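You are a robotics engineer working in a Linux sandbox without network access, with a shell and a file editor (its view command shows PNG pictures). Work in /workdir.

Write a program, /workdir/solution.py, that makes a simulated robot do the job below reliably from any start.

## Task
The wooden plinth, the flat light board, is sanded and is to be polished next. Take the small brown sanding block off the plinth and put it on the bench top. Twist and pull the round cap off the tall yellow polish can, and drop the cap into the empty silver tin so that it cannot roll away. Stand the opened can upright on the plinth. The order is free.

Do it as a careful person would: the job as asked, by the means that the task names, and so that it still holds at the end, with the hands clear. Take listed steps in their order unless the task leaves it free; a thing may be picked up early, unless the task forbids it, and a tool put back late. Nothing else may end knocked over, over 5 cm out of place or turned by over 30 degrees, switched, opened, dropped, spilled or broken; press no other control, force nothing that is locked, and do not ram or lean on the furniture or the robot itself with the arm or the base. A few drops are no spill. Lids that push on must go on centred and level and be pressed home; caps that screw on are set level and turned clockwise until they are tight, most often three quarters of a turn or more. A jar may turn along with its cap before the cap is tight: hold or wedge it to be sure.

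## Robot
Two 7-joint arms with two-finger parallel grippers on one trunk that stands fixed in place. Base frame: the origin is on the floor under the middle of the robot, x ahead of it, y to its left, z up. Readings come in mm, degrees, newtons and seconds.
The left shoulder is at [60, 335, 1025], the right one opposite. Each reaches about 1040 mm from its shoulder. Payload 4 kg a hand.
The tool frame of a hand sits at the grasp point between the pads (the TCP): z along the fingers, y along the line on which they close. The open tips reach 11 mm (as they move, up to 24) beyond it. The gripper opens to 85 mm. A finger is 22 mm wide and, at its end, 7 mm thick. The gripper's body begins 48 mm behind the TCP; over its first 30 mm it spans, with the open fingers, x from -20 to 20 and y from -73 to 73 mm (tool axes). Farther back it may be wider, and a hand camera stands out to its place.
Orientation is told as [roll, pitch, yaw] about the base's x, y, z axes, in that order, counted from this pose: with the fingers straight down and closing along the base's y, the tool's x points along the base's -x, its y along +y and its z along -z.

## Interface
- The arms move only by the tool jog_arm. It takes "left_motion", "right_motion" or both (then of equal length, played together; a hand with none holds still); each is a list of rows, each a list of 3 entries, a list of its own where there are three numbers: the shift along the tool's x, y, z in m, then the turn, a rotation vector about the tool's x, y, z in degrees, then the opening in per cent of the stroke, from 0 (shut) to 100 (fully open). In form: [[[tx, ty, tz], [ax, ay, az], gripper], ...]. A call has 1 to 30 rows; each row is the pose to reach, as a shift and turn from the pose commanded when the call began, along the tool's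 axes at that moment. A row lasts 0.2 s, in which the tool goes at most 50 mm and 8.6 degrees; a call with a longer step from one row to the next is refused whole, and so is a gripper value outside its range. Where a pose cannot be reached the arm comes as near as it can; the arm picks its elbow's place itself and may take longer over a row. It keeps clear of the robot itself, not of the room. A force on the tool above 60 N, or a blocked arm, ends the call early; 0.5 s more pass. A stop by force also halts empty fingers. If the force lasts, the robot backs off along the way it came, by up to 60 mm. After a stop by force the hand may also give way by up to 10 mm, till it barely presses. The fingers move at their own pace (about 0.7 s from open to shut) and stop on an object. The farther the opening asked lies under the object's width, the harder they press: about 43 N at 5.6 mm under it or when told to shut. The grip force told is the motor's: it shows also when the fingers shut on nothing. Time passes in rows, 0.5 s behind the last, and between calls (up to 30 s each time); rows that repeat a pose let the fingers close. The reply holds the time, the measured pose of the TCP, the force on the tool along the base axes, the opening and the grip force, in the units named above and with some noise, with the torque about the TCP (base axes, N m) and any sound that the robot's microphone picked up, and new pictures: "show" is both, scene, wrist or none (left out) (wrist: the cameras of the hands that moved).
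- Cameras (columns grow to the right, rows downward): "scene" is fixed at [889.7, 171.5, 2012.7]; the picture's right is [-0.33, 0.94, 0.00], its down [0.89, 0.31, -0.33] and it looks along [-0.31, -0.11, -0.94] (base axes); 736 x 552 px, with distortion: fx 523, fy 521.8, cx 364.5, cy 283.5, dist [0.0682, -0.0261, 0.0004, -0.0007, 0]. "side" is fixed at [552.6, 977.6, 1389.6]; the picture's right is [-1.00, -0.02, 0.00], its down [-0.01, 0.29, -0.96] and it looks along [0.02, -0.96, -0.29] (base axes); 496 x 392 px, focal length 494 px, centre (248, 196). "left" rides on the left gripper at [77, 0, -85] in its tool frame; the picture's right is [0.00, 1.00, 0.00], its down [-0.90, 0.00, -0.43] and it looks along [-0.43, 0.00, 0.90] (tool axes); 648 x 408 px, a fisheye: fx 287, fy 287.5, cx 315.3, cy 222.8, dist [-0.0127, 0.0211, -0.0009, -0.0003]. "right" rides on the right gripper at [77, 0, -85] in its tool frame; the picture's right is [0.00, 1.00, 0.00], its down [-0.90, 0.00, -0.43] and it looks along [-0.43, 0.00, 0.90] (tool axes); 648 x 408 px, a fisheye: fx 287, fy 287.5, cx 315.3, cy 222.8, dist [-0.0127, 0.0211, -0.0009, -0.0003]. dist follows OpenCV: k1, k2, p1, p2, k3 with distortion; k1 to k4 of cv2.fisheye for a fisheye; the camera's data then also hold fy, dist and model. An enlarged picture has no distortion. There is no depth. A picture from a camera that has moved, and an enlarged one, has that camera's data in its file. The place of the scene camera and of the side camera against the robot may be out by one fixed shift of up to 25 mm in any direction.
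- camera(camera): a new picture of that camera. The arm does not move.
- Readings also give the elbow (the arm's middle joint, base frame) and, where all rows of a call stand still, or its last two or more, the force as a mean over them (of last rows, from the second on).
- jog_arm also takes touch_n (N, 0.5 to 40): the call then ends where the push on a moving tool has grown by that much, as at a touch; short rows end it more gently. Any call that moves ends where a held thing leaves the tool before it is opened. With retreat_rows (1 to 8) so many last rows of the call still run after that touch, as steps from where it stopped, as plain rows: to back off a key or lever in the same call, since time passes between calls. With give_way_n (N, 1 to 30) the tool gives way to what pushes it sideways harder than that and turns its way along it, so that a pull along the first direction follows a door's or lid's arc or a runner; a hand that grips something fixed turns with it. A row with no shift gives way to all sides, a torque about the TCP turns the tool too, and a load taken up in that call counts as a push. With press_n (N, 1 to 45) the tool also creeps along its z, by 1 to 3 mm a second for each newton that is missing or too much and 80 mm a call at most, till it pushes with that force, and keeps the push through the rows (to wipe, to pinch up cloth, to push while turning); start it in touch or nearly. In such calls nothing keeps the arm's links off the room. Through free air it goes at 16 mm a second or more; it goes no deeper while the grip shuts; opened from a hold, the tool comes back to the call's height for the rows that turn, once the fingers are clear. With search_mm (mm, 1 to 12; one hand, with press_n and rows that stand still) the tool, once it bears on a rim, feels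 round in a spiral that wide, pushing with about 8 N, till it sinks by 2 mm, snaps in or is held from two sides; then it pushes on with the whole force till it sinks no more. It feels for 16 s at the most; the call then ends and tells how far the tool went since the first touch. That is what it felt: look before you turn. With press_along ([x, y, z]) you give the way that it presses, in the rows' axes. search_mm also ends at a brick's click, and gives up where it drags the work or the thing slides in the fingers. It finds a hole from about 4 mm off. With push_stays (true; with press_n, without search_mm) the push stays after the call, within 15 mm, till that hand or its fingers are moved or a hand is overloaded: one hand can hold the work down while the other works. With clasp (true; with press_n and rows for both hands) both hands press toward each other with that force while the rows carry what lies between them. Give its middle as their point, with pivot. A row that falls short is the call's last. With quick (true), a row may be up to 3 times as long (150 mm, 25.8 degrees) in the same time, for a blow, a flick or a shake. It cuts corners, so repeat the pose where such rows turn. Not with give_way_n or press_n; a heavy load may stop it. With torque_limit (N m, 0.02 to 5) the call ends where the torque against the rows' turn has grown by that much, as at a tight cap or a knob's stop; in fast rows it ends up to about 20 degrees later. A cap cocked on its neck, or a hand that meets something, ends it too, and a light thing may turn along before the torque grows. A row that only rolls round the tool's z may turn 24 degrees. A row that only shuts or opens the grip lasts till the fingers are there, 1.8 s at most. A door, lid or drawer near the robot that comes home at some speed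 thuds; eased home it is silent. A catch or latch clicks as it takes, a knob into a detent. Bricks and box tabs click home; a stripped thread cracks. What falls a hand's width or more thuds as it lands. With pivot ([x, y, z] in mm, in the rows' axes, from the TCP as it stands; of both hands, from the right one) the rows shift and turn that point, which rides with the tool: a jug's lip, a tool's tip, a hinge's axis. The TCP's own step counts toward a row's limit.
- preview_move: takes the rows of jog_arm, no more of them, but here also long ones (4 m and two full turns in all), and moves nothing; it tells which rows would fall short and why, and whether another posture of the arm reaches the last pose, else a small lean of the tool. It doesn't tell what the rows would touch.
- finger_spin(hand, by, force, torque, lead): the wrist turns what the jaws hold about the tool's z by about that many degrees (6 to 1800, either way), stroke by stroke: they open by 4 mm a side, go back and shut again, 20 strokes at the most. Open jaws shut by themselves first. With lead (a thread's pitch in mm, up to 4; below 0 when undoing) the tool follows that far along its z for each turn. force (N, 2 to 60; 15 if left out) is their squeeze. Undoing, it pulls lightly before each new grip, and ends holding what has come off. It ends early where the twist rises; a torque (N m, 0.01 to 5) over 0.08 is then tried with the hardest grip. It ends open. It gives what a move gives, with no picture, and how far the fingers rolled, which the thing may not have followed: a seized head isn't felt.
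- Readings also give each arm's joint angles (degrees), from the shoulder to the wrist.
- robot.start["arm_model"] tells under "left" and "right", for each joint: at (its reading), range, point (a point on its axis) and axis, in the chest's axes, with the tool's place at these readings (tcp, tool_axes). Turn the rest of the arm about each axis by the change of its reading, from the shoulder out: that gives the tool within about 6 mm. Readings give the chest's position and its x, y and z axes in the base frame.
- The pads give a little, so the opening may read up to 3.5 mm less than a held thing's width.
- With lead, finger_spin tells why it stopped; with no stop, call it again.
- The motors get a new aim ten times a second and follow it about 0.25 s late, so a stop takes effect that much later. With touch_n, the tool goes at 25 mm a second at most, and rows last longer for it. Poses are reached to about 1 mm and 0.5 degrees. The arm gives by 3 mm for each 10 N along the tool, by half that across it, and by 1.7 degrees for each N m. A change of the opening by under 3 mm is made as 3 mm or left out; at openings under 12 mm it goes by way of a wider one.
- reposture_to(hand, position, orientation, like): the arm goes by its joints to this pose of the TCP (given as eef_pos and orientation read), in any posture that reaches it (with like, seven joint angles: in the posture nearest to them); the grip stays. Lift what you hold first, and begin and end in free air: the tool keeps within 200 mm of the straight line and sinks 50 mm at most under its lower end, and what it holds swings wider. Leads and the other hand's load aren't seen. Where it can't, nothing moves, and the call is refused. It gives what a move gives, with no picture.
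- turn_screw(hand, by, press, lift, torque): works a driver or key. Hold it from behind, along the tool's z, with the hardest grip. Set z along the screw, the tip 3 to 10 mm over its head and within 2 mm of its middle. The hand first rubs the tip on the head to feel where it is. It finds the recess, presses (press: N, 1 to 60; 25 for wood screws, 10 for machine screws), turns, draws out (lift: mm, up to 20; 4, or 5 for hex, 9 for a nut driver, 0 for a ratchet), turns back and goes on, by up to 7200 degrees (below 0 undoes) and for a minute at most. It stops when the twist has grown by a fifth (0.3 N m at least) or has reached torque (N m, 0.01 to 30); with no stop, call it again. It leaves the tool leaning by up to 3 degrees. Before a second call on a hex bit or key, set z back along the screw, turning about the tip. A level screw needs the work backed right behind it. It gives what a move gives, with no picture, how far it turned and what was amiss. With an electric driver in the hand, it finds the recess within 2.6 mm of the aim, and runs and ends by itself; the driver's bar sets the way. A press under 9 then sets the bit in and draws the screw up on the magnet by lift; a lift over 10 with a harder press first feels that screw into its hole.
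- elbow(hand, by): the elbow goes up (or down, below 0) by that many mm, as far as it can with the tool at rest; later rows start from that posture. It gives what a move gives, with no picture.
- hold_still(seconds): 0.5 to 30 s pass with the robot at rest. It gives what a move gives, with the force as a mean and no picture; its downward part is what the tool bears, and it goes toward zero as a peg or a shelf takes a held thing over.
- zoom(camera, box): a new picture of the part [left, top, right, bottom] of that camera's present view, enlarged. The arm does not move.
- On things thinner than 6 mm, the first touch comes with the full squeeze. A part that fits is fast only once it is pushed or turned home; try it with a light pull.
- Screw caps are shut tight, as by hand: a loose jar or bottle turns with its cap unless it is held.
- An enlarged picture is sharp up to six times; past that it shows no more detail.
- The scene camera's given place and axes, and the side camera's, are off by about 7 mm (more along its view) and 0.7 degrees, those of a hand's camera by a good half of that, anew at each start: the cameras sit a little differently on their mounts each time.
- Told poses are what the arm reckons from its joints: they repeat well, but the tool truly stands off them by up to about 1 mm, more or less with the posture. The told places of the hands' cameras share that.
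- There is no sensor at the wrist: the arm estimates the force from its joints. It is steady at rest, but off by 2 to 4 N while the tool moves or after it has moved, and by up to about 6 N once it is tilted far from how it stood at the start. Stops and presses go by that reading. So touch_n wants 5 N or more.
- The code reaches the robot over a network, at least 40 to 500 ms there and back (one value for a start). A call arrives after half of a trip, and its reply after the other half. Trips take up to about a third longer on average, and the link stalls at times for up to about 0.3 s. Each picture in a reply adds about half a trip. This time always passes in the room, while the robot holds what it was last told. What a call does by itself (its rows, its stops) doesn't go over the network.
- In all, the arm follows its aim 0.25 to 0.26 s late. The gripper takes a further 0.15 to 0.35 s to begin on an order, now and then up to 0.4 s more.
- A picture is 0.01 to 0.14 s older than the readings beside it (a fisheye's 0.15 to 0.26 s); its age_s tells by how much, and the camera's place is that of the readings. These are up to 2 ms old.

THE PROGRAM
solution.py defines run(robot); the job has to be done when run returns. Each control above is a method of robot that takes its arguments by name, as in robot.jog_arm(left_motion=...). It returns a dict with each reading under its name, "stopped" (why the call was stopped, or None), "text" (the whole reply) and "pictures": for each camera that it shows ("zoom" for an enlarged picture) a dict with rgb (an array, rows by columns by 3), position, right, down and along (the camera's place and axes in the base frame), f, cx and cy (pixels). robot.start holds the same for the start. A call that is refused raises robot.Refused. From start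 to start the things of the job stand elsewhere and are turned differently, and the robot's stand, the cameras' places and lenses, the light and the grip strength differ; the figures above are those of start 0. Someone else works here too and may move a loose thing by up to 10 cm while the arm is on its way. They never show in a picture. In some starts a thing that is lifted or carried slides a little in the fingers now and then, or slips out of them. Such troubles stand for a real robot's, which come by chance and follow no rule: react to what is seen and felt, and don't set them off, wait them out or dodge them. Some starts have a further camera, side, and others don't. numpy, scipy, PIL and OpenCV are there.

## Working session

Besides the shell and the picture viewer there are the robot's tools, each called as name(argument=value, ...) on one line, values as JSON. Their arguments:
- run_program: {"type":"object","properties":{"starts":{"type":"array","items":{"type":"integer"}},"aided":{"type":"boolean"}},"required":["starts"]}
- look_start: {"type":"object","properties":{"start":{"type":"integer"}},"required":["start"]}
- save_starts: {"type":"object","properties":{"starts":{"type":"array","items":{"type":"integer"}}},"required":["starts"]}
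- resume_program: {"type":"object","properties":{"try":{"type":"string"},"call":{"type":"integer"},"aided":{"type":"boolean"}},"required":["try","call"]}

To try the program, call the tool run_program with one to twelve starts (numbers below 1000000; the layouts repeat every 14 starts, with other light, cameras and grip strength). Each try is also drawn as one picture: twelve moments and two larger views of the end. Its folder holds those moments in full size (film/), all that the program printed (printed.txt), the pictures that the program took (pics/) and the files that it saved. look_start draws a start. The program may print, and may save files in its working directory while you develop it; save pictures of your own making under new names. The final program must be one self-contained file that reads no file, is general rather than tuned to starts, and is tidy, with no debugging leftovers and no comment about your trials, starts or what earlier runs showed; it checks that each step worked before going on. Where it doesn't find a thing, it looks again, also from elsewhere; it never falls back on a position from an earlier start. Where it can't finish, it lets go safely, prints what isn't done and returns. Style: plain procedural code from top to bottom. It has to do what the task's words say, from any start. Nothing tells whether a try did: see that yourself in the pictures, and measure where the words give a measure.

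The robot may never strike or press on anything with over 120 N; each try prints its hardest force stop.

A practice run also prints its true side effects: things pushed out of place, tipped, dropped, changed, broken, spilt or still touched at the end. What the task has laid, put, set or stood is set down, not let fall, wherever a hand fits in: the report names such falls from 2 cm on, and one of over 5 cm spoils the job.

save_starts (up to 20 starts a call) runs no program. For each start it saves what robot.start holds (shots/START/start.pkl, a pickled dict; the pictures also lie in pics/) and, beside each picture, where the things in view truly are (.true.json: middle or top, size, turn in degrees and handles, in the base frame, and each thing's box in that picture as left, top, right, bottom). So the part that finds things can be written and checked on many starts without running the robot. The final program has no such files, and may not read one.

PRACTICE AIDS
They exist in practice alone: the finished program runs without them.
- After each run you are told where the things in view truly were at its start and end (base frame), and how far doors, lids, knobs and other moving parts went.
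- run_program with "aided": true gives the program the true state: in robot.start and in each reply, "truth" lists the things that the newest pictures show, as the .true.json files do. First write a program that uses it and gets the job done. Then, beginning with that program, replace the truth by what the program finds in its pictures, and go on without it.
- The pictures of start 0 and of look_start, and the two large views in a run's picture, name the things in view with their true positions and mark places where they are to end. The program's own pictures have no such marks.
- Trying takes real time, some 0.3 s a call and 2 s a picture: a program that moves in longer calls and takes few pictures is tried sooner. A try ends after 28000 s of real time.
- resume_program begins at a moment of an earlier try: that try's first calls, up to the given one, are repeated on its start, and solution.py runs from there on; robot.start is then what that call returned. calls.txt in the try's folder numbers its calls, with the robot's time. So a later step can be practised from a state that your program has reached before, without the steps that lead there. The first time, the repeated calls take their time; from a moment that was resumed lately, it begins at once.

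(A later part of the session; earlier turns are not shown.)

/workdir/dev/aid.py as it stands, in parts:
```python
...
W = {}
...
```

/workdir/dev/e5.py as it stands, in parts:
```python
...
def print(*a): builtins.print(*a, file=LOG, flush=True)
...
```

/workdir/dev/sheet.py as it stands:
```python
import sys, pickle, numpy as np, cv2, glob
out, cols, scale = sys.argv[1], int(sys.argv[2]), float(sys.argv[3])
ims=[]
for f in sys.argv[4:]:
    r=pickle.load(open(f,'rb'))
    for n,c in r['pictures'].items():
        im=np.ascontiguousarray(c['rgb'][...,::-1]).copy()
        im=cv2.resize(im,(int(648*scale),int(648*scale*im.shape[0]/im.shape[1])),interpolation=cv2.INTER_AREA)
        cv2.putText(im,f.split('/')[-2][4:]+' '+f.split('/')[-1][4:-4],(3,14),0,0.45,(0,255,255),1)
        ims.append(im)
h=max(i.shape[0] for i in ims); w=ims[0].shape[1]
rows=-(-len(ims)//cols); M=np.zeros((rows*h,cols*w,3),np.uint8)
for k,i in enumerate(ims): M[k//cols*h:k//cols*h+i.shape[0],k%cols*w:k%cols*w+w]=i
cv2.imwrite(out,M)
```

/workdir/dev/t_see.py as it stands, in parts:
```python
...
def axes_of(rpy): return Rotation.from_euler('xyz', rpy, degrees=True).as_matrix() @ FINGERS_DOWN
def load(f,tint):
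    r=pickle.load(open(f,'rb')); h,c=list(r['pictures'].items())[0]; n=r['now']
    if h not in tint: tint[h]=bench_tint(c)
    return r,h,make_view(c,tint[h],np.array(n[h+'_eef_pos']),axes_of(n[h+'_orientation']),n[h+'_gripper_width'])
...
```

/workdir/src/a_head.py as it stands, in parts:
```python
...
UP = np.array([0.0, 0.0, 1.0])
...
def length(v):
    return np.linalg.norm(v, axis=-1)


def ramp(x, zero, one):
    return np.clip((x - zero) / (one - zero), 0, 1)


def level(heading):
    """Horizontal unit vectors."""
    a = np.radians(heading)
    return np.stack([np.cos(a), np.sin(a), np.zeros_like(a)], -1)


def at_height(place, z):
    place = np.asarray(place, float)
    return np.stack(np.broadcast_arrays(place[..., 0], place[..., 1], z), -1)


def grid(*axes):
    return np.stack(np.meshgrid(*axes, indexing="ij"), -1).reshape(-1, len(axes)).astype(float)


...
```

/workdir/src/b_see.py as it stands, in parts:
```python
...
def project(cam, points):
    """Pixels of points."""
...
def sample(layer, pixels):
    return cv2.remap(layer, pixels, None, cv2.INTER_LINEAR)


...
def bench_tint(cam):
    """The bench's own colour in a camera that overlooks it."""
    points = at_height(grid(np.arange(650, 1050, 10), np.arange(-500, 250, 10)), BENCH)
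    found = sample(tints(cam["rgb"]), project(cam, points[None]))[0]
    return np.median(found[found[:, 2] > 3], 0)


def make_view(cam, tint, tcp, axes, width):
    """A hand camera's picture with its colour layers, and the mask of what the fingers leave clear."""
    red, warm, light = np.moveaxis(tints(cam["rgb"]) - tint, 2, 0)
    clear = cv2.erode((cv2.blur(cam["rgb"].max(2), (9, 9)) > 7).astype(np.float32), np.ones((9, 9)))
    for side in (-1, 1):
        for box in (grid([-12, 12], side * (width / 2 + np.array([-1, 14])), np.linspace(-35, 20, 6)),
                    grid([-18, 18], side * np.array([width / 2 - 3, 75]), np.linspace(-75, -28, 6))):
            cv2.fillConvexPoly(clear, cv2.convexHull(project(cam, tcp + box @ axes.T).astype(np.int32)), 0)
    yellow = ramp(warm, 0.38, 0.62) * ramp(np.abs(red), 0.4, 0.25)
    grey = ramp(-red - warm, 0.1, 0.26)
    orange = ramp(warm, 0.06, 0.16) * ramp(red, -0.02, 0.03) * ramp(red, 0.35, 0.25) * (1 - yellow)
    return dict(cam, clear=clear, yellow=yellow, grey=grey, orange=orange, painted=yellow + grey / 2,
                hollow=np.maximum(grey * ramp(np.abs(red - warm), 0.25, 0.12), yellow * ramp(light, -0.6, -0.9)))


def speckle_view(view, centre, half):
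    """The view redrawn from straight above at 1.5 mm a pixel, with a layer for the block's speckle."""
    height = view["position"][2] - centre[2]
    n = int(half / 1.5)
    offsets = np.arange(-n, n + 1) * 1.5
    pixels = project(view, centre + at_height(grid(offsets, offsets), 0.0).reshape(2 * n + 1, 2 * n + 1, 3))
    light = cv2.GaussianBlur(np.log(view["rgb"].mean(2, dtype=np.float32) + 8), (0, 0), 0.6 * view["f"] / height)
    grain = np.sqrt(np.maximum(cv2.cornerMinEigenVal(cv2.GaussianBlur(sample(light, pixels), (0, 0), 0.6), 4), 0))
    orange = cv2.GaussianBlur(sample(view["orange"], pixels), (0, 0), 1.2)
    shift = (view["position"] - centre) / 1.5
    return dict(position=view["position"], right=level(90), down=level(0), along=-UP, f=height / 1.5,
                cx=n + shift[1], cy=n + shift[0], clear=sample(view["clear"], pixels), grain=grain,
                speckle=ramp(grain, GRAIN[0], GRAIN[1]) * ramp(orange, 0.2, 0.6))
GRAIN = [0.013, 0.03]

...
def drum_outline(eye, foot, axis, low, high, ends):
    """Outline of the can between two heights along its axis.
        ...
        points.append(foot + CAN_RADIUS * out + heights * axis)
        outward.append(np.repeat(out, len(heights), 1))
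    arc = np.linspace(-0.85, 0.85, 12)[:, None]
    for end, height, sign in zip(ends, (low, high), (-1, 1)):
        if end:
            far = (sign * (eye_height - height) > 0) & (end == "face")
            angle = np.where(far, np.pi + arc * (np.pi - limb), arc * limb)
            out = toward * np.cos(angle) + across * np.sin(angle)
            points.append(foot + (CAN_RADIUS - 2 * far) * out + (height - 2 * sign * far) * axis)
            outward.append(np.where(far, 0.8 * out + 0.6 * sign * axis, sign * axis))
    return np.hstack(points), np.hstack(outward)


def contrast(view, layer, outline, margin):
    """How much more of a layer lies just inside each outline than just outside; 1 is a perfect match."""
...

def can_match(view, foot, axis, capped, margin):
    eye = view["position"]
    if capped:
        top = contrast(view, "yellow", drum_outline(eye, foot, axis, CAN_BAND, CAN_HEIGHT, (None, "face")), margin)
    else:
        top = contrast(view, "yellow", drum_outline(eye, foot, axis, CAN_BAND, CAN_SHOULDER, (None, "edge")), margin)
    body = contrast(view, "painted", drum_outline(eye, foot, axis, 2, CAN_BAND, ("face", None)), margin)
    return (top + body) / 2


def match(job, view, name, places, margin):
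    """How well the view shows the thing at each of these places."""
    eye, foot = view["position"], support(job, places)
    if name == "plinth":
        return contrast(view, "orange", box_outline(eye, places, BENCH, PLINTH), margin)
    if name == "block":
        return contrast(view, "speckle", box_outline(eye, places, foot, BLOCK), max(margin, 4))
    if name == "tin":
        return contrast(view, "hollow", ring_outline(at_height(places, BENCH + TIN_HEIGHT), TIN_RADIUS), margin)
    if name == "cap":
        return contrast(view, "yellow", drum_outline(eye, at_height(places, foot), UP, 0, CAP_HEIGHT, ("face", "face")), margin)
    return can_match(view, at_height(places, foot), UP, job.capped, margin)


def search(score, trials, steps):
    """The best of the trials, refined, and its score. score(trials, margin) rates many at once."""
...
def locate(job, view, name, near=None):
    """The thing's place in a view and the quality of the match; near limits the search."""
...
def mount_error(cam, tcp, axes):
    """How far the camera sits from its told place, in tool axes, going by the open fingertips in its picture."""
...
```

```bash
cd /workdir; cat >> src/b_see.py <<'E'


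def can_in_hand(view, tcp, axes, capped):
    """How the can sits in a hand: [its axis ahead of the TCP, its foot under the TCP, its lean forward]."""
    ahead = level(heading_of(axes[:, 2]))

    def score(seats, margin):
        lean = np.radians(seats[:, 2:])
        axis = UP * np.cos(lean) + ahead * np.sin(lean)
        return can_match(view, tcp + seats[:, :1] * ahead - seats[:, 1:2] * axis, axis, capped, margin / 2)
    return search(score, grid(np.arange(-16, 25, 4), np.arange(40, 200, 4), np.arange(-20, 21, 4)), np.array([4, 4, 4]))
E
python3 - <<'E'
s=open('/workdir/src/a_head.py').read()
s=s.replace('''def at_height(''','''def heading_of(v):
    return float(np.degrees(np.arctan2(v[1], v[0])))


def at_height(''')
open('/workdir/src/a_head.py','w').write(s)
E
cat > dev/t_hand.py <<'E'
exec(open('dev/t_see.py').read().split("if __name__")[0])
for s in range(12):
    tint={}; mounts={'left':[],'right':[]}
    for f in sorted(glob.glob(f'runs/006_start{s}/look*_[lr]*.pkl')):
        r=pickle.load(open(f,'rb')); h,c=list(r['pictures'].items())[0]; n=r['now']; k=f.split('look')[1][:3]
        tcp,A,w=np.array(n[h+'_eef_pos']),axes_of(n[h+'_orientation']),n[h+'_gripper_width']
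        if h not in tint: tint[h]=bench_tint(c)
        if int(k)<5: continue
        if w>83 and len(mounts[h])<5: mounts[h].append(mount_error(c,tcp,A)[0])
        c['position']=c['position']+A@np.median(mounts[h],0)
        v=make_view(c,tint[h],tcp,A,w); W=r['W']
        T={n:np.r_[t['centre'][:2],(t.get('yaw',0)+90)%180-90] for n,t in W.items()}
        capped=np.linalg.norm(np.array(W['cap']['centre'])-W['can']['centre']-[0,0,93])<8
        job=SimpleNamespace(places={'plinth':T['plinth']},capped=capped)
        cc=np.array(W['can']['centre']); o=''
        if h=='left' and 50<w<59:
            seat,q=can_in_hand(v,tcp,A,capped); ah=level(heading_of(A[:,2]))
            o=f'hand {seat.round(1)} q{q:.2f} true {(cc-tcp)@ah:.1f} {tcp[2]-cc[2]+97.5:.1f} tilt {W["can"]["tilt"]}'
        else:
            for nm in ('can','tin'):
                d=length(np.array(W[nm]['centre'])-tcp)
                if d<300 and (nm=='can' or h=='right'):
                    p,q=locate(job,v,nm,T[nm]+[13,-21,0]); o+=f'{nm} d{d:.0f} {(p-T[nm])[:2].round(1)} q{q:.2f} '
        if o: print(s,k,h[0],'C' if capped else 'o',o)
E
python3 dev/t_hand.py > /tmp/o.txt; grep -E "^(1|2|3|6|9) " /tmp/o.txt
```

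```text
1 006 l C can d265 [ 2.  -1.6] q0.55 
1 008 l C can d136 [ 2.5 -2. ] q0.24 
1 010 l C can d277 [ 1. -5.] q0.34 
1 012 l C can d282 [ 2.  -4.5] q0.29 
1 016 l C can d258 [ 2.6 -2. ] q0.67 
1 018 l C hand [  4.8 100.2  -0.5] q0.51 true 0.2 67.6 tilt 0
1 020 l C hand [  2.8 102.8  -0.5] q0.52 true 0.2 109.7 tilt 0
1 022 r C can d249 [6.1 0. ] q0.52 
1 024 r C can d154 [2.1 1. ] q0.58 tin d245 [1.5 0. ] q0.94 
1 026 r C can d93 [ -8.5 -23.5] q0.70 tin d193 [ 1.5 -0. ] q0.94 
1 028 r o can d144 [  9.5 -25.5] q0.48 tin d239 [-106.6    6. ] q0.17 
1 030 l o hand [ 10.2 119.3 -23. ] q0.72 true 3.2 103.1 tilt 0
1 032 r o can d206 [  13.  -147.9] q0.19 tin d206 [1.  1.5] q0.58 
1 034 r o can d138 [-3. 11.] q0.56 tin d75 [1. 2.] q0.78 
1 036 r o can d173 [  57.1 -151.9] q0.60 tin d156 [ -6.6 -15.5] q0.28 
1 040 l o hand [ 21.  103.8 -17.2] q0.43 true 3.3 102.7 tilt 0
1 042 l o hand [ -6.8 187.  -14.3] q0.75 true 2.3 103.6 tilt 5
1 044 l o hand [ -7.3 188.6 -14.8] q0.75 true 2.9 102.6 tilt 6
1 046 l o can d93 [ 3.5 -1.5] q0.53 
2 008 l C can d229 [ 1.5 -0.5] q0.26 
2 016 l C can d259 [ 0.5 -0.5] q0.62 
2 018 l C hand [ 8.8 88.5 -5. ] q0.44 true -0.2 67.1 tilt 0
2 020 l C hand [13.5 87.8 -7.5] q0.50 true 0.5 77.5 tilt 0
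2 022 r C can d249 [ 6.1 -2.5] q0.58 
2 024 r C can d153 [ 2.6 -2. ] q0.64 tin d262 [ 1.1 -1. ] q0.81 
2 026 r C can d95 [ 14.9 -28. ] q0.52 tin d211 [ 1.6 -1.5] q0.82 
2 028 r o can d154 [ 16.9 -16. ] q0.47 tin d253 [  53.6 -114. ] q0.60 
2 030 l o hand [ 0.8 84.   3.2] q0.46 true -0.5 75.9 tilt 0
2 032 r o can d220 [-40.  -31.6] q0.41 tin d207 [ 1.  -0.5] q0.58 
2 034 r o can d165 [ -3.  -19.4] q0.31 tin d75 [ 0.5 -1. ] q0.68 
2 036 r o can d198 [ -50.5 -142.5] q0.06 tin d155 [  57.  -131.5] q0.41 
2 040 l o hand [  9.2 116.  -23. ] q0.69 true -0.4 121.9 tilt 0
2 042 l o hand [-11.8 194.2 -17.5] q0.57 true -0.6 121.2 tilt 1
2 044 l o hand [-10.2 189.  -15.8] q0.68 true -0.7 120.5 tilt 0
2 046 l o can d102 [-11.6   9.1] q0.33 
3 006 l C can d284 [  79. -141.] q0.03 
3 008 l C can d292 [-121.9 -155.9] q0.00 
3 016 l C can d262 [ 3.  -3.5] q0.63 
3 018 l C hand [13.  95.2 -6.3] q0.37 true 0.8 67.7 tilt 0
3 020 r C can d248 [ 4.  -0.5] q0.62 
3 022 r C can d155 [ 2.6 -0. ] q0.63 tin d286 [ 0.5 -0.4] q0.88 
3 024 r C can d95 [ 15. -29.] q0.57 tin d226 [ 0.  -0.4] q0.91 
3 026 r o can d155 [ 10.6 -20. ] q0.46 tin d267 [0. 0.] q0.97 
3 028 l o hand [ 1.5 67.   2.5] q0.54 true 0.1 66.9 tilt 0
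3 030 r o can d214 [  75.1 -128. ] q0.23 tin d208 [ 1.6 -0. ] q0.58 
3 032 r o can d185 [ 137. -146.] q0.26 tin d76 [ 0.  -1.1] q0.67 
3 034 r o can d214 [  95.6 -140.6] q0.57 tin d156 [1.6 1.1] q0.31 
3 038 l o hand [ 0.2 67.   4. ] q0.51 true 1.0 67.3 tilt 1
3 040 l o hand [-7.4 66.5 11.2] q0.34 true 0.7 67.2 tilt 0
3 042 l o hand [13.  66.2 -7.2] q0.43 true 0.5 66.8 tilt 0
3 044 l o can d105 [ 3.  -1.6] q0.55 
6 006 l C can d258 [-99.5  70. ] q0.07 
6 008 l C can d227 [125.5 104. ] q0.01 
6 016 l C can d258 [ 1.5 -3.6] q0.65 
6 018 l C hand [12.2 90.5 -4.5] q0.52 true 0.6 69.1 tilt 0
6 020 l C hand [11.5 84.8 -4. ] q0.51 true 0.8 69.0 tilt 0
6 022 r C can d248 [ 5.5 -1. ] q0.56 
6 024 r C can d155 [ 2.1 -0.5] q0.61 tin d300 [ 0.5 -2.9] q0.73 
6 026 r C can d95 [ 17.6 -27.5] q0.56 tin d251 [-1.5  0.9] q0.81 
6 028 r o can d154 [ 13.1 -22.4] q0.48 tin d289 [-0.4  2.9] q0.77 
6 030 l o hand [ -6.5 191.5 -17. ] q0.68 true 0.6 67.8 tilt 0
6 032 r o can d223 [ 65.6 103.1] q0.17 tin d207 [1.6 0. ] q0.58 
6 034 r o can d216 [73.9 73.6] q0.03 tin d75 [4.4 1.5] q0.54 
6 036 r o can d242 [ 4.5 87. ] q0.04 tin d155 [1.6 1.5] q0.28 
6 040 l o hand [10.  71.3 -2.5] q0.55 true 1.3 68.4 tilt 1
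6 042 l o hand [ -6.8 122.7 -17. ] q0.64 true 0.9 68.8 tilt 0
6 044 l o hand [ -7. 102. -17.] q0.67 true 1.0 67.7 tilt 0
6 046 l o can d105 [ 2.  -3.5] q0.47 
9 008 l C can d278 [-5.  -3.9] q0.04 
9 016 l C can d257 [ 0.5 -3. ] q0.65 
9 018 l C hand [14.3 92.2 -7.3] q0.54 true 0.4 68.2 tilt 0
9 020 l C hand [ 8.7 89.2 -3.2] q0.52 true 1.4 68.4 tilt 0
9 022 r C can d248 [ 6.1 -0. ] q0.59 
9 024 r C can d154 [3.  0.6] q0.67 tin d254 [ 2.  -0.4] q0.91 
9 026 r C can d95 [ 21. -25.] q0.58 tin d189 [ 2.5 -0.4] q0.97 
9 028 r o can d156 [ 21. -17.] q0.46 tin d236 [2.  0.5] q0.92 
9 030 l o hand [ 1.5 72.5  1.8] q0.60 true -0.0 67.1 tilt 1
9 032 r o can d181 [  39.6 -104. ] q0.42 tin d207 [2.  0.5] q0.61 
9 034 r o can d136 [ 119.5 -108.9] q0.57 tin d75 [ 1.1 -0. ] q0.68 
9 036 r o can d174 [ 106.5 -111. ] q0.63 tin d155 [6.  0.5] q0.45 
9 040 l o hand [ 0.8 72.5  1.8] q0.58 true -0.4 67.4 tilt 1
9 042 l o hand [  3.5 129.  -18.5] q0.81 true 0.4 67.2 tilt 0
9 044 l o hand [  3.2 133.  -18.8] q0.79 true -0.4 66.7 tilt 0
9 046 l o can d104 [ 2.  -1.1] q0.57 
```

```bash
cd /workdir; python3 dev/sheet.py view/a.png 3 0.95 runs/006_start2/look0{28,34,36}_right.pkl runs/006_start1/look0{28,36}_right.pkl runs/006_start6/look036_right.pkl runs/006_start1/look0{20,30,42}_left.pkl runs/006_start6/look0{30,42}_left.pkl runs/006_start2/look040_left.pkl
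```

```text
(no output)
```

View /workdir/view/a.png

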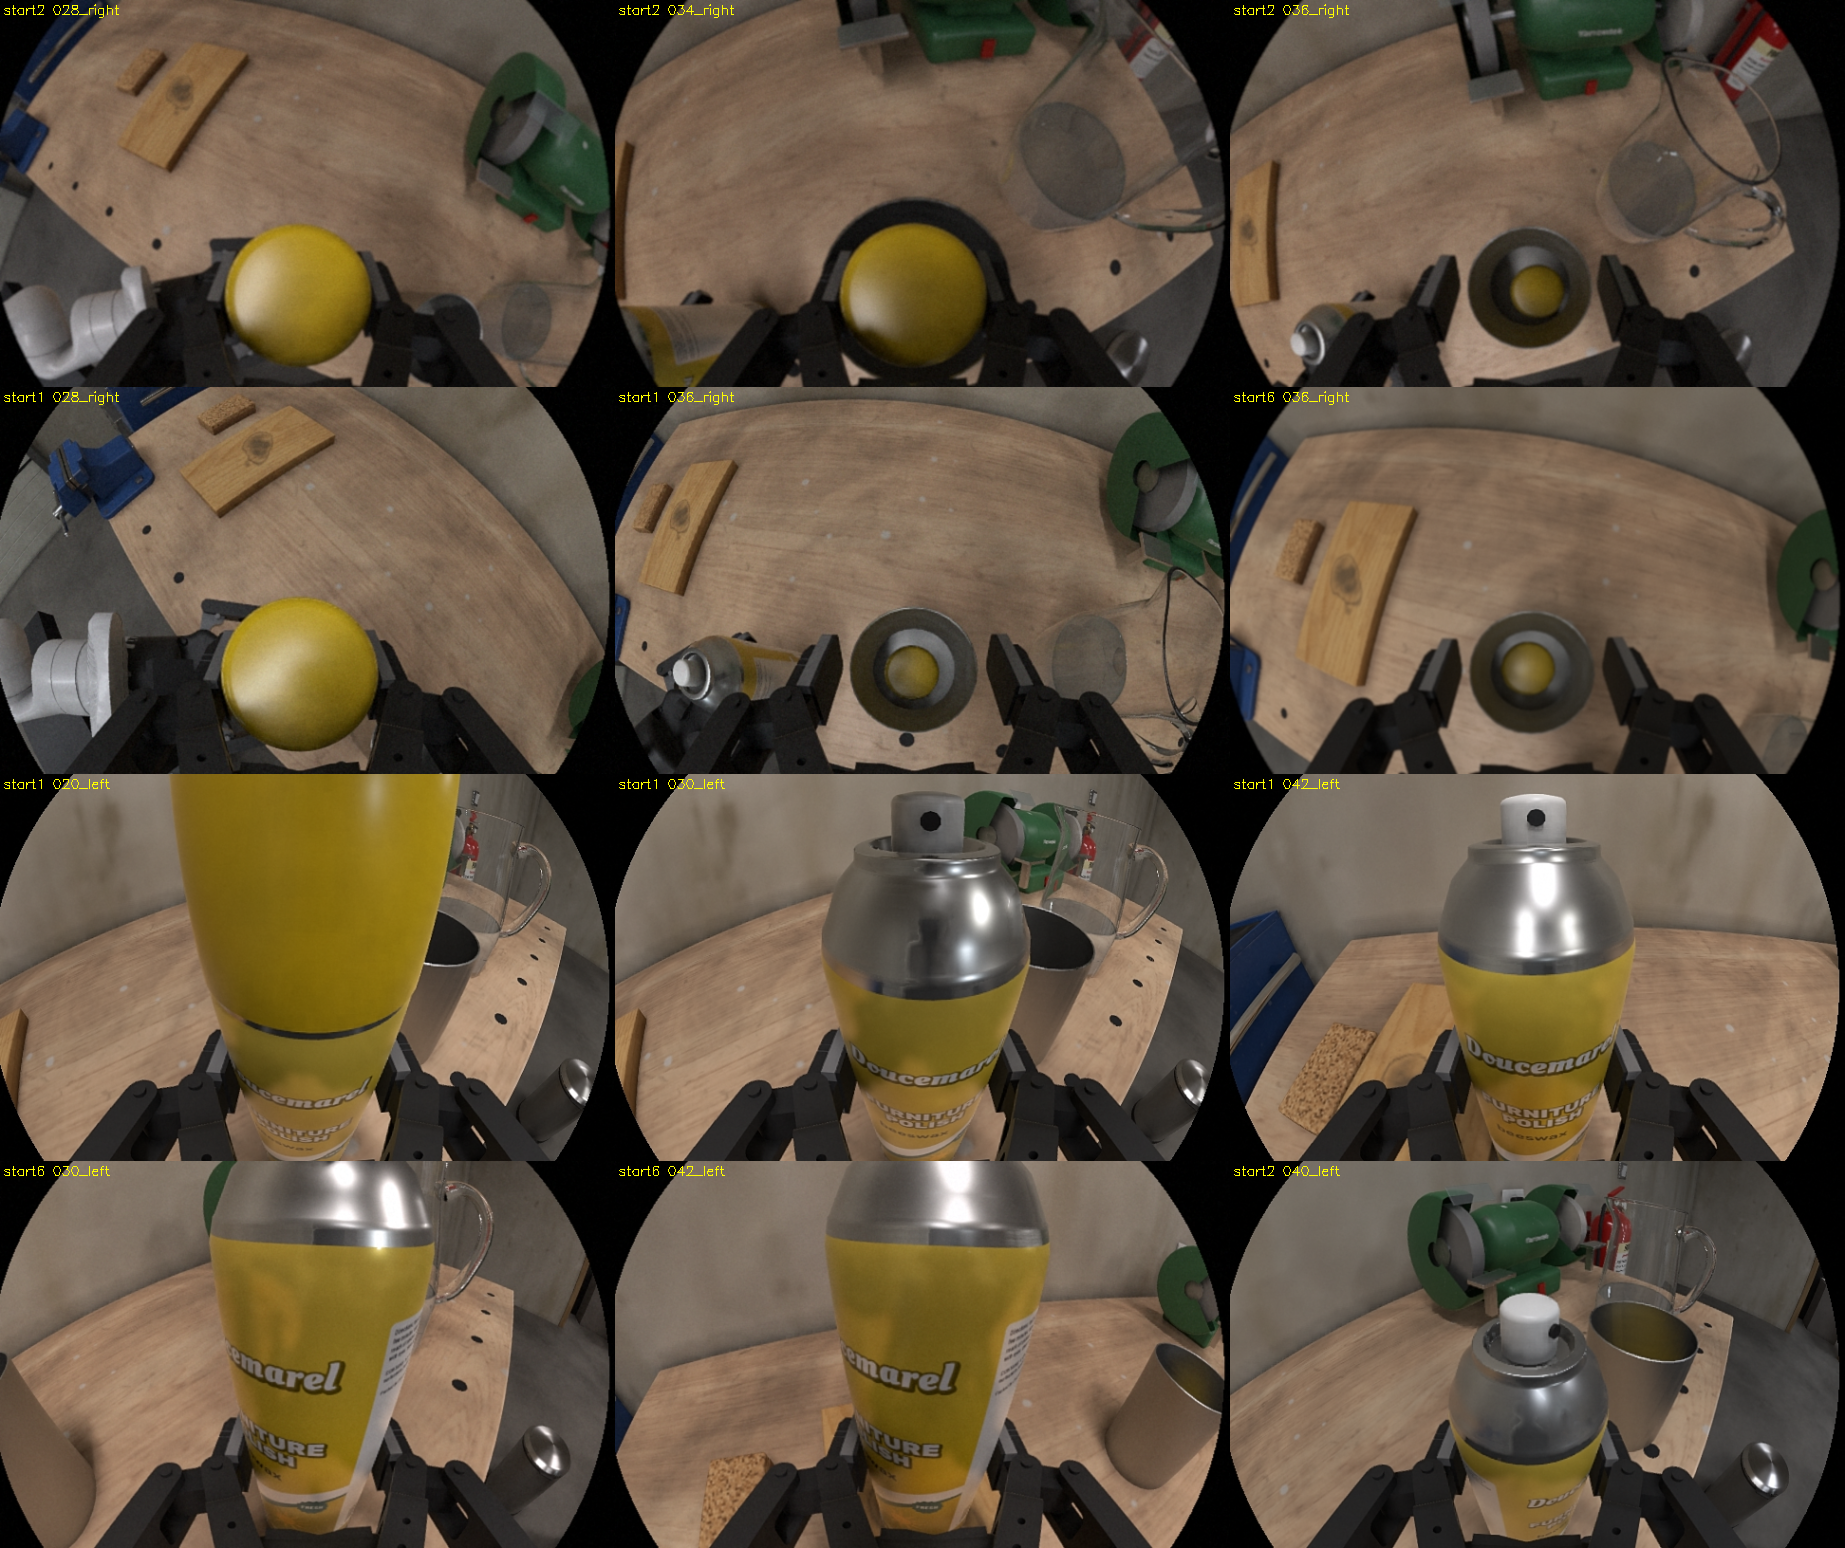

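```bash
cd /workdir; python3 - <<'E'
s=open('src/b_see.py').read()
old=s[s.index('    return dict(cam, clear=clear'):s.index('def speckle_view')]
new='''    hollow = ramp(red, -0.05, -0.12) * ramp(red, -0.45, -0.3) * ramp(light, 0, -0.7)
    fan = level(np.arange(-64, 65, 1.0))[:, None] * np.cos(np.radians(np.arange(-38, 46, 1.0)))[:, None]
    fan[..., 2] = np.sin(np.radians(np.arange(-38, 46, 1.0)))
    fan = fan @ np.array([cam["along"], cam["right"], -cam["down"]])
    rays = fan[sample(yellow * clear * (1 - hollow), project(cam, cam["position"] + fan)) > 0.7]
    return dict(cam, clear=clear, yellow=yellow, grey=grey, orange=orange, painted=yellow + grey / 2,
                hollow=hollow, yellow_rays=rays[::len(rays) // 120 + 1])


'''
s=s.replace(old,new)
old=s[s.index('def can_match'):s.index('def match')]
new='''def covered(view, foot, axis, height, margin):
    """The share of the view's yellow that falls on each cylinder."""
    rays = view["yellow_rays"]
    axis = np.broadcast_to(axis, foot.shape)
    offset = foot - view["position"]
    foot_height = (offset * axis).sum(1, keepdims=True)
    offset = offset - foot_height * axis
    climb = axis @ rays.T
    run = np.sqrt(1.000001 - climb ** 2)
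    ahead = offset @ rays.T / run
    chord = (CAN_RADIUS + margin) ** 2 - (offset ** 2).sum(1, keepdims=True) + ahead ** 2
    half = np.abs(climb) / run * np.sqrt(np.maximum(chord, 0))
    hit = (chord > 0) & (np.abs(ahead * climb / run - foot_height - height / 2) < height / 2 + margin + half)
    return hit.sum(1) / (len(rays) + 1)


def can_match(view, foot, axis, capped, margin):
    eye = view["position"]
    height, end = (CAN_HEIGHT, "face") if capped else (CAN_SHOULDER, "edge")
    top = contrast(view, "yellow", drum_outline(eye, foot, axis, CAN_BAND, height, (None, end)), margin)
    body = contrast(view, "painted", drum_outline(eye, foot, axis, 2, CAN_BAND, ("face", None)), margin)
    return 0.45 * top + 0.25 * body + 0.3 * covered(view, foot, axis, height, margin / 2)


'''
s=s.replace(old,new)
s=s.replace("points.append(foot + (CAN_RADIUS - 2 * far) * out + (height - 2 * sign * far) * axis)","points.append(foot + (CAN_RADIUS - RR * far) * out + height * axis)")
s=s.replace("GRAIN = [0.013, 0.03]","GRAIN = [0.013, 0.03]; RR=1")
old=s[s.index('def can_in_hand'):]
new='''def can_in_hand(view, tcp, axes):
    """How the opened can sits in a hand: how far its foot is under the TCP, and its lean forward."""
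    ahead = level(heading_of(axes[:, 2]))

    def score(seats, margin):
        lean = np.radians(seats[:, 1:2])
        axis = UP * np.cos(lean) + ahead * np.sin(lean)
        return can_match(view, tcp - seats[:, :1] * axis, axis, False, margin)
    return search(score, grid(np.arange(50, 166, 2), np.arange(-20, 21, 1), [0]), np.array([2, 1, 0]))
'''
s=s.replace(old,new)
open('src/b_see.py','w').write(s)
s=open('dev/t_hand.py').read()
s=s.replace("seat,q=can_in_hand(v,tcp,A,capped)","if capped: continue\n            seat,q=can_in_hand(v,tcp,A)").replace("if d<300 and (nm=='can' or h=='right'):","if d<300 and ((nm=='can' and int(k)>14 and (capped or h=='left')) or (nm=='tin' and h=='right')):")
open('dev/t_hand.py','w').write(s)
E
python3 dev/t_hand.py > /tmp/o.txt; grep hand /tmp/o.txt | cut -c1-70 | paste - - ; grep -v hand /tmp/o.txt | grep can | sed 's/tin.*//' | paste - - -;  grep tin /tmp/o.txt | sed 's/can.*tin/tin/' | paste - - -
```

```text
0 028 l o hand [72.9  5.4  0. ] q0.69 true 0.7 66.4 tilt 0	0 038 l o hand [69.4  1.1  0. ] q0.68 true 0.3 66.7 tilt 1
0 040 l o hand [73.1  5.4  0. ] q0.69 true -0.2 66.4 tilt 0	0 042 l o hand [72.4  4.5  0. ] q0.70 true -0.2 66.4 tilt 0
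1 030 l o hand [118.9  13.1   0. ] q0.65 true 3.2 103.1 tilt 0	1 040 l o hand [117.8  11.4   0. ] q0.60 true 3.3 102.7 tilt 0
1 042 l o hand [114.1  15.1   0. ] q0.74 true 2.3 103.6 tilt 5	1 044 l o hand [112.5  14.2   0. ] q0.73 true 2.9 102.6 tilt 6
2 030 l o hand [82.8  2.2  0. ] q0.72 true -0.5 75.9 tilt 0	2 040 l o hand [113.6 -20.    0. ] q0.50 true -0.4 121.9 tilt 0
2 042 l o hand [158.8 -15.9   0. ] q0.51 true -0.6 121.2 tilt 1	2 044 l o hand [113.8 -20.    0. ] q0.60 true -0.7 120.5 tilt 0
3 028 l o hand [67.6  2.6  0. ] q0.80 true 0.1 66.9 tilt 0	3 038 l o hand [68.2  2.4  0. ] q0.79 true 1.0 67.3 tilt 1
3 040 l o hand [66.6  5.8  0. ] q0.71 true 0.7 67.2 tilt 0	3 042 l o hand [70.8  2.1  0. ] q0.79 true 0.5 66.8 tilt 0
4 030 l o hand [74.6  3.4  0. ] q0.76 true 0.0 68.1 tilt 0	4 040 l o hand [70.2  3.3  0. ] q0.78 true 0.1 68.7 tilt 0
4 042 l o hand [76.6  3.7  0. ] q0.77 true 0.1 71.7 tilt 0	4 044 l o hand [77.   3.5  0. ] q0.77 true -0.8 71.1 tilt 0
5 028 l o hand [72.6  1.1  0. ] q0.80 true -1.8 67.1 tilt 0	5 038 l o hand [71.5  1.9  0. ] q0.82 true -1.4 66.7 tilt 0
5 040 l o hand [75.5  5.2  0. ] q0.72 true -2.3 68.0 tilt 0	5 042 l o hand [72.6  2.9  0. ] q0.76 true -1.8 66.6 tilt 0
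6 030 l o hand [74.8  4.2  0. ] q0.79 true 0.6 67.8 tilt 0	6 040 l o hand [74.7  4.8  0. ] q0.79 true 1.3 68.4 tilt 1
6 042 l o hand [75.   3.6  0. ] q0.76 true 0.9 68.8 tilt 0	6 044 l o hand [73.8  4.1  0. ] q0.80 true 1.0 67.7 tilt 0
8 028 l o hand [71.2  7.3  0. ] q0.74 true 1.0 66.5 tilt 1	8 038 l o hand [67.   7.7  0. ] q0.73 true 1.1 67.0 tilt 1
8 040 l o hand [70.6  2.7  0. ] q0.80 true 0.8 66.5 tilt 0	8 042 l o hand [70.8  1.9  0. ] q0.77 true 0.9 66.1 tilt 0
9 030 l o hand [73.2  2.8  0. ] q0.81 true -0.0 67.1 tilt 1	9 040 l o hand [73.4  2.9  0. ] q0.81 true -0.4 67.4 tilt 1
9 042 l o hand [72.7  2.4  0. ] q0.83 true 0.4 67.2 tilt 0	9 044 l o hand [73.1  2.4  0. ] q0.84 true -0.4 66.7 tilt 0
10 030 l o hand [69.5  1.2  0. ] q0.75 true -0.5 66.1 tilt 0	10 040 l o hand [70.9  2.4  0. ] q0.72 true -0.0 67.0 tilt 0
10 042 l o hand [72.1  4.4  0. ] q0.73 true -0.6 67.2 tilt 0	10 044 l o hand [70.9  2.9  0. ] q0.77 true -0.3 66.1 tilt 0
11 030 l o hand [71.6  2.9  0. ] q0.77 true 0.3 66.6 tilt 0	11 040 l o hand [72.5  4.4  0. ] q0.73 true 0.8 67.3 tilt 1
11 042 l o hand [71.9  2.9  0. ] q0.78 true -1.1 68.3 tilt 1	11 044 l o hand [72.1  2.8  0. ] q0.79 true -0.1 67.8 tilt 0
0 016 l C can d258 [-1.5  1.9] q0.69 	0 020 r C can d248 [1.5 1.5] q0.75 	0 022 r C can d153 [1.6 0.5] q0.76 
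0 024 r C can d95 [3.  2.5] q0.48 	0 044 l o can d104 [3.6 1.4] q0.60 	1 016 l C can d258 [ 3.9 -2. ] q0.77 
1 022 r C can d249 [0. 0.] q0.71 	1 024 r C can d154 [2.1 1. ] q0.78 	1 026 r C can d93 [-14.5 -19.5] q0.69 
1 046 l o can d93 [ 4. -1.] q0.66 	2 016 l C can d259 [ 1.9 -1.4] q0.74 	2 022 r C can d249 [ 1.6 -1. ] q0.75 
2 024 r C can d153 [ 3. -2.] q0.76 	2 026 r C can d95 [ 16.5 -27.5] q0.54 	2 046 l o can d102 [-12.    9.4] q0.55 
3 016 l C can d262 [ 2.  -2.5] q0.79 	3 020 r C can d248 [ 2. -0.] q0.77 	3 022 r C can d155 [ 2. -0.] q0.77 
3 024 r C can d95 [ 13.6 -29. ] q0.55 	3 044 l o can d105 [ 5.9 -4.4] q0.69 	4 016 l C can d258 [ 3.9 -2.4] q0.71 
4 022 r C can d248 [ 3.1 -0.5] q0.75 	4 024 r C can d154 [4. 0.] q0.76 	4 026 r C can d94 [  9.  -29.5] q0.64 
4 046 l o can d104 [4.4 1. ] q0.67 	5 016 l C can d258 [0.  1.4] q0.71 	5 020 r C can d247 [3.9 0.5] q0.79 
5 022 r C can d154 [2.5 0. ] q0.78 	5 024 r C can d94 [  5.9 -33.5] q0.50 	5 044 l o can d104 [ 4.4 -1.1] q0.67 
6 016 l C can d258 [ 0.  -2.5] q0.78 	6 022 r C can d248 [ 5.4 -1. ] q0.74 	6 024 r C can d155 [ 2.  -0.4] q0.75 
6 026 r C can d95 [ 17.1 -27.5] q0.55 	6 046 l o can d105 [ 2.  -3.5] q0.62 	8 016 l C can d259 [ 1.6 -2.5] q0.75 
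8 020 r C can d248 [4.9 0.5] q0.74 	8 022 r C can d155 [3.  0.5] q0.78 	8 024 r C can d94 [-21.  -6.] q0.72 
8 044 l o can d106 [ 5.  -1.6] q0.73 	9 016 l C can d257 [ 3.9 -5.9] q0.74 	9 022 r C can d248 [2. 1.] q0.76 
9 024 r C can d154 [2.5 1. ] q0.81 	9 026 r C can d95 [ 21. -25.] q0.56 	9 046 l o can d104 [ 2.4 -2. ] q0.70 
10 016 l C can d257 [-0.9 -0.6] q0.75 	10 022 r C can d249 [ 6.1 -1.5] q0.74 	10 024 r C can d155 [ 2.  -0.5] q0.77 
10 026 r C can d95 [  9.1 -31.5] q0.56 	10 046 l o can d104 [ 4.9 -5. ] q0.77 	11 016 l C can d260 [ 2. -2.] q0.73 
11 022 r C can d248 [ 6.1 -1. ] q0.74 	11 024 r C can d155 [ 2.6 -0.5] q0.78 	11 026 r C can d95 [  5. -29.] q0.40 
11 046 l o can d103 [ 7.9 -0.4] q0.75 		
0 030 r o tin d208 [-2.9  1.5] q0.52 	0 032 r o tin d74 [-1.   0.4] q0.65 	0 034 r o tin d155 [-1.5  2. ] q0.37 
1 024 r C tin d245 [1. 1.] q0.86 	1 026 r C tin d193 [0.5 0.5] q0.84 	1 028 r o tin d239 [-102.9    3.6] q0.26 
1 032 r o tin d206 [-1.   1.5] q0.55 	1 034 r o tin d75 [0.5 2. ] q0.81 	1 036 r o tin d156 [-0.  2.] q0.47 
2 024 r C tin d262 [ 0. -0.] q0.70 	2 026 r C tin d211 [ 0.6 -0. ] q0.75 	2 028 r o tin d253 [  56. -114.] q0.46 
2 032 r o tin d207 [-1.5 -0.5] q0.56 	2 034 r o tin d75 [ 0.4 -0.9] q0.69 	2 036 r o tin d155 [-1.4 -1. ] q0.36 
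3 022 r C tin d286 [0.  2.9] q0.72 	3 024 r C tin d226 [-0.9  1. ] q0.75 	3 026 r o tin d267 [-1.5  1.5] q0.79 
3 030 r o tin d208 [-0.5 -0. ] q0.56 	3 032 r o tin d76 [ 0.  -1.1] q0.70 	3 034 r o tin d156 [2.  1.6] q0.38 
4 024 r C tin d232 [0.5 2. ] q0.87 	4 026 r C tin d189 [-0.4  2. ] q0.80 	4 028 r o tin d237 [-76.   29.5] q0.26 
4 032 r o tin d207 [-0.4  1.5] q0.57 	4 034 r o tin d75 [0. 0.] q0.70 	4 036 r o tin d156 [ 0.5 -0.4] q0.40 
5 030 r o tin d207 [-0.4 -0. ] q0.59 	5 032 r o tin d75 [-0.5 -0.6] q0.69 	5 034 r o tin d155 [1.5 0.6] q0.35 
6 024 r C tin d300 [-2.9  1.9] q0.63 	6 026 r C tin d251 [-3.4 -0. ] q0.67 	6 028 r o tin d289 [-2.  2.] q0.64 
6 032 r o tin d207 [-1.4  0.5] q0.49 	6 034 r o tin d75 [0. 0.] q0.65 	6 036 r o tin d155 [2.4 2. ] q0.51 
8 030 r o tin d207 [-0.9  0.4] q0.55 	8 032 r o tin d76 [ 0. -0.] q0.64 	8 034 r o tin d154 [2.  1.6] q0.35 
9 024 r C tin d254 [0.5 0.5] q0.76 	9 026 r C tin d189 [0.6 1. ] q0.78 	9 028 r o tin d236 [0.  1.6] q0.89 
9 032 r o tin d207 [0.  0.5] q0.58 	9 034 r o tin d75 [ 1.1 -0. ] q0.69 	9 036 r o tin d155 [2.  0.6] q0.49 
10 024 r C tin d278 [-1.4 -2.9] q0.65 	10 026 r C tin d209 [-0.4 -2.9] q0.67 	10 028 r o tin d250 [-0.4  2.9] q0.66 
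10 032 r o tin d208 [-1. -0.] q0.49 	10 034 r o tin d76 [ 0.1 -0. ] q0.74 	10 036 r o tin d156 [2.  1.6] q0.35 
11 024 r C tin d245 [-1.4 -0.5] q0.66 	11 026 r C tin d193 [-1.4  0. ] q0.70 	11 028 r o tin d240 [-3.   0.5] q0.30 
11 032 r o tin d207 [-1.4 -2. ] q0.48 	11 034 r o tin d75 [ 0.  -1.5] q0.60 	11 036 r o tin d155 [2.4 1.1] q0.32 <string>:139: RuntimeWarning: invalid value encountered in sqrt
```

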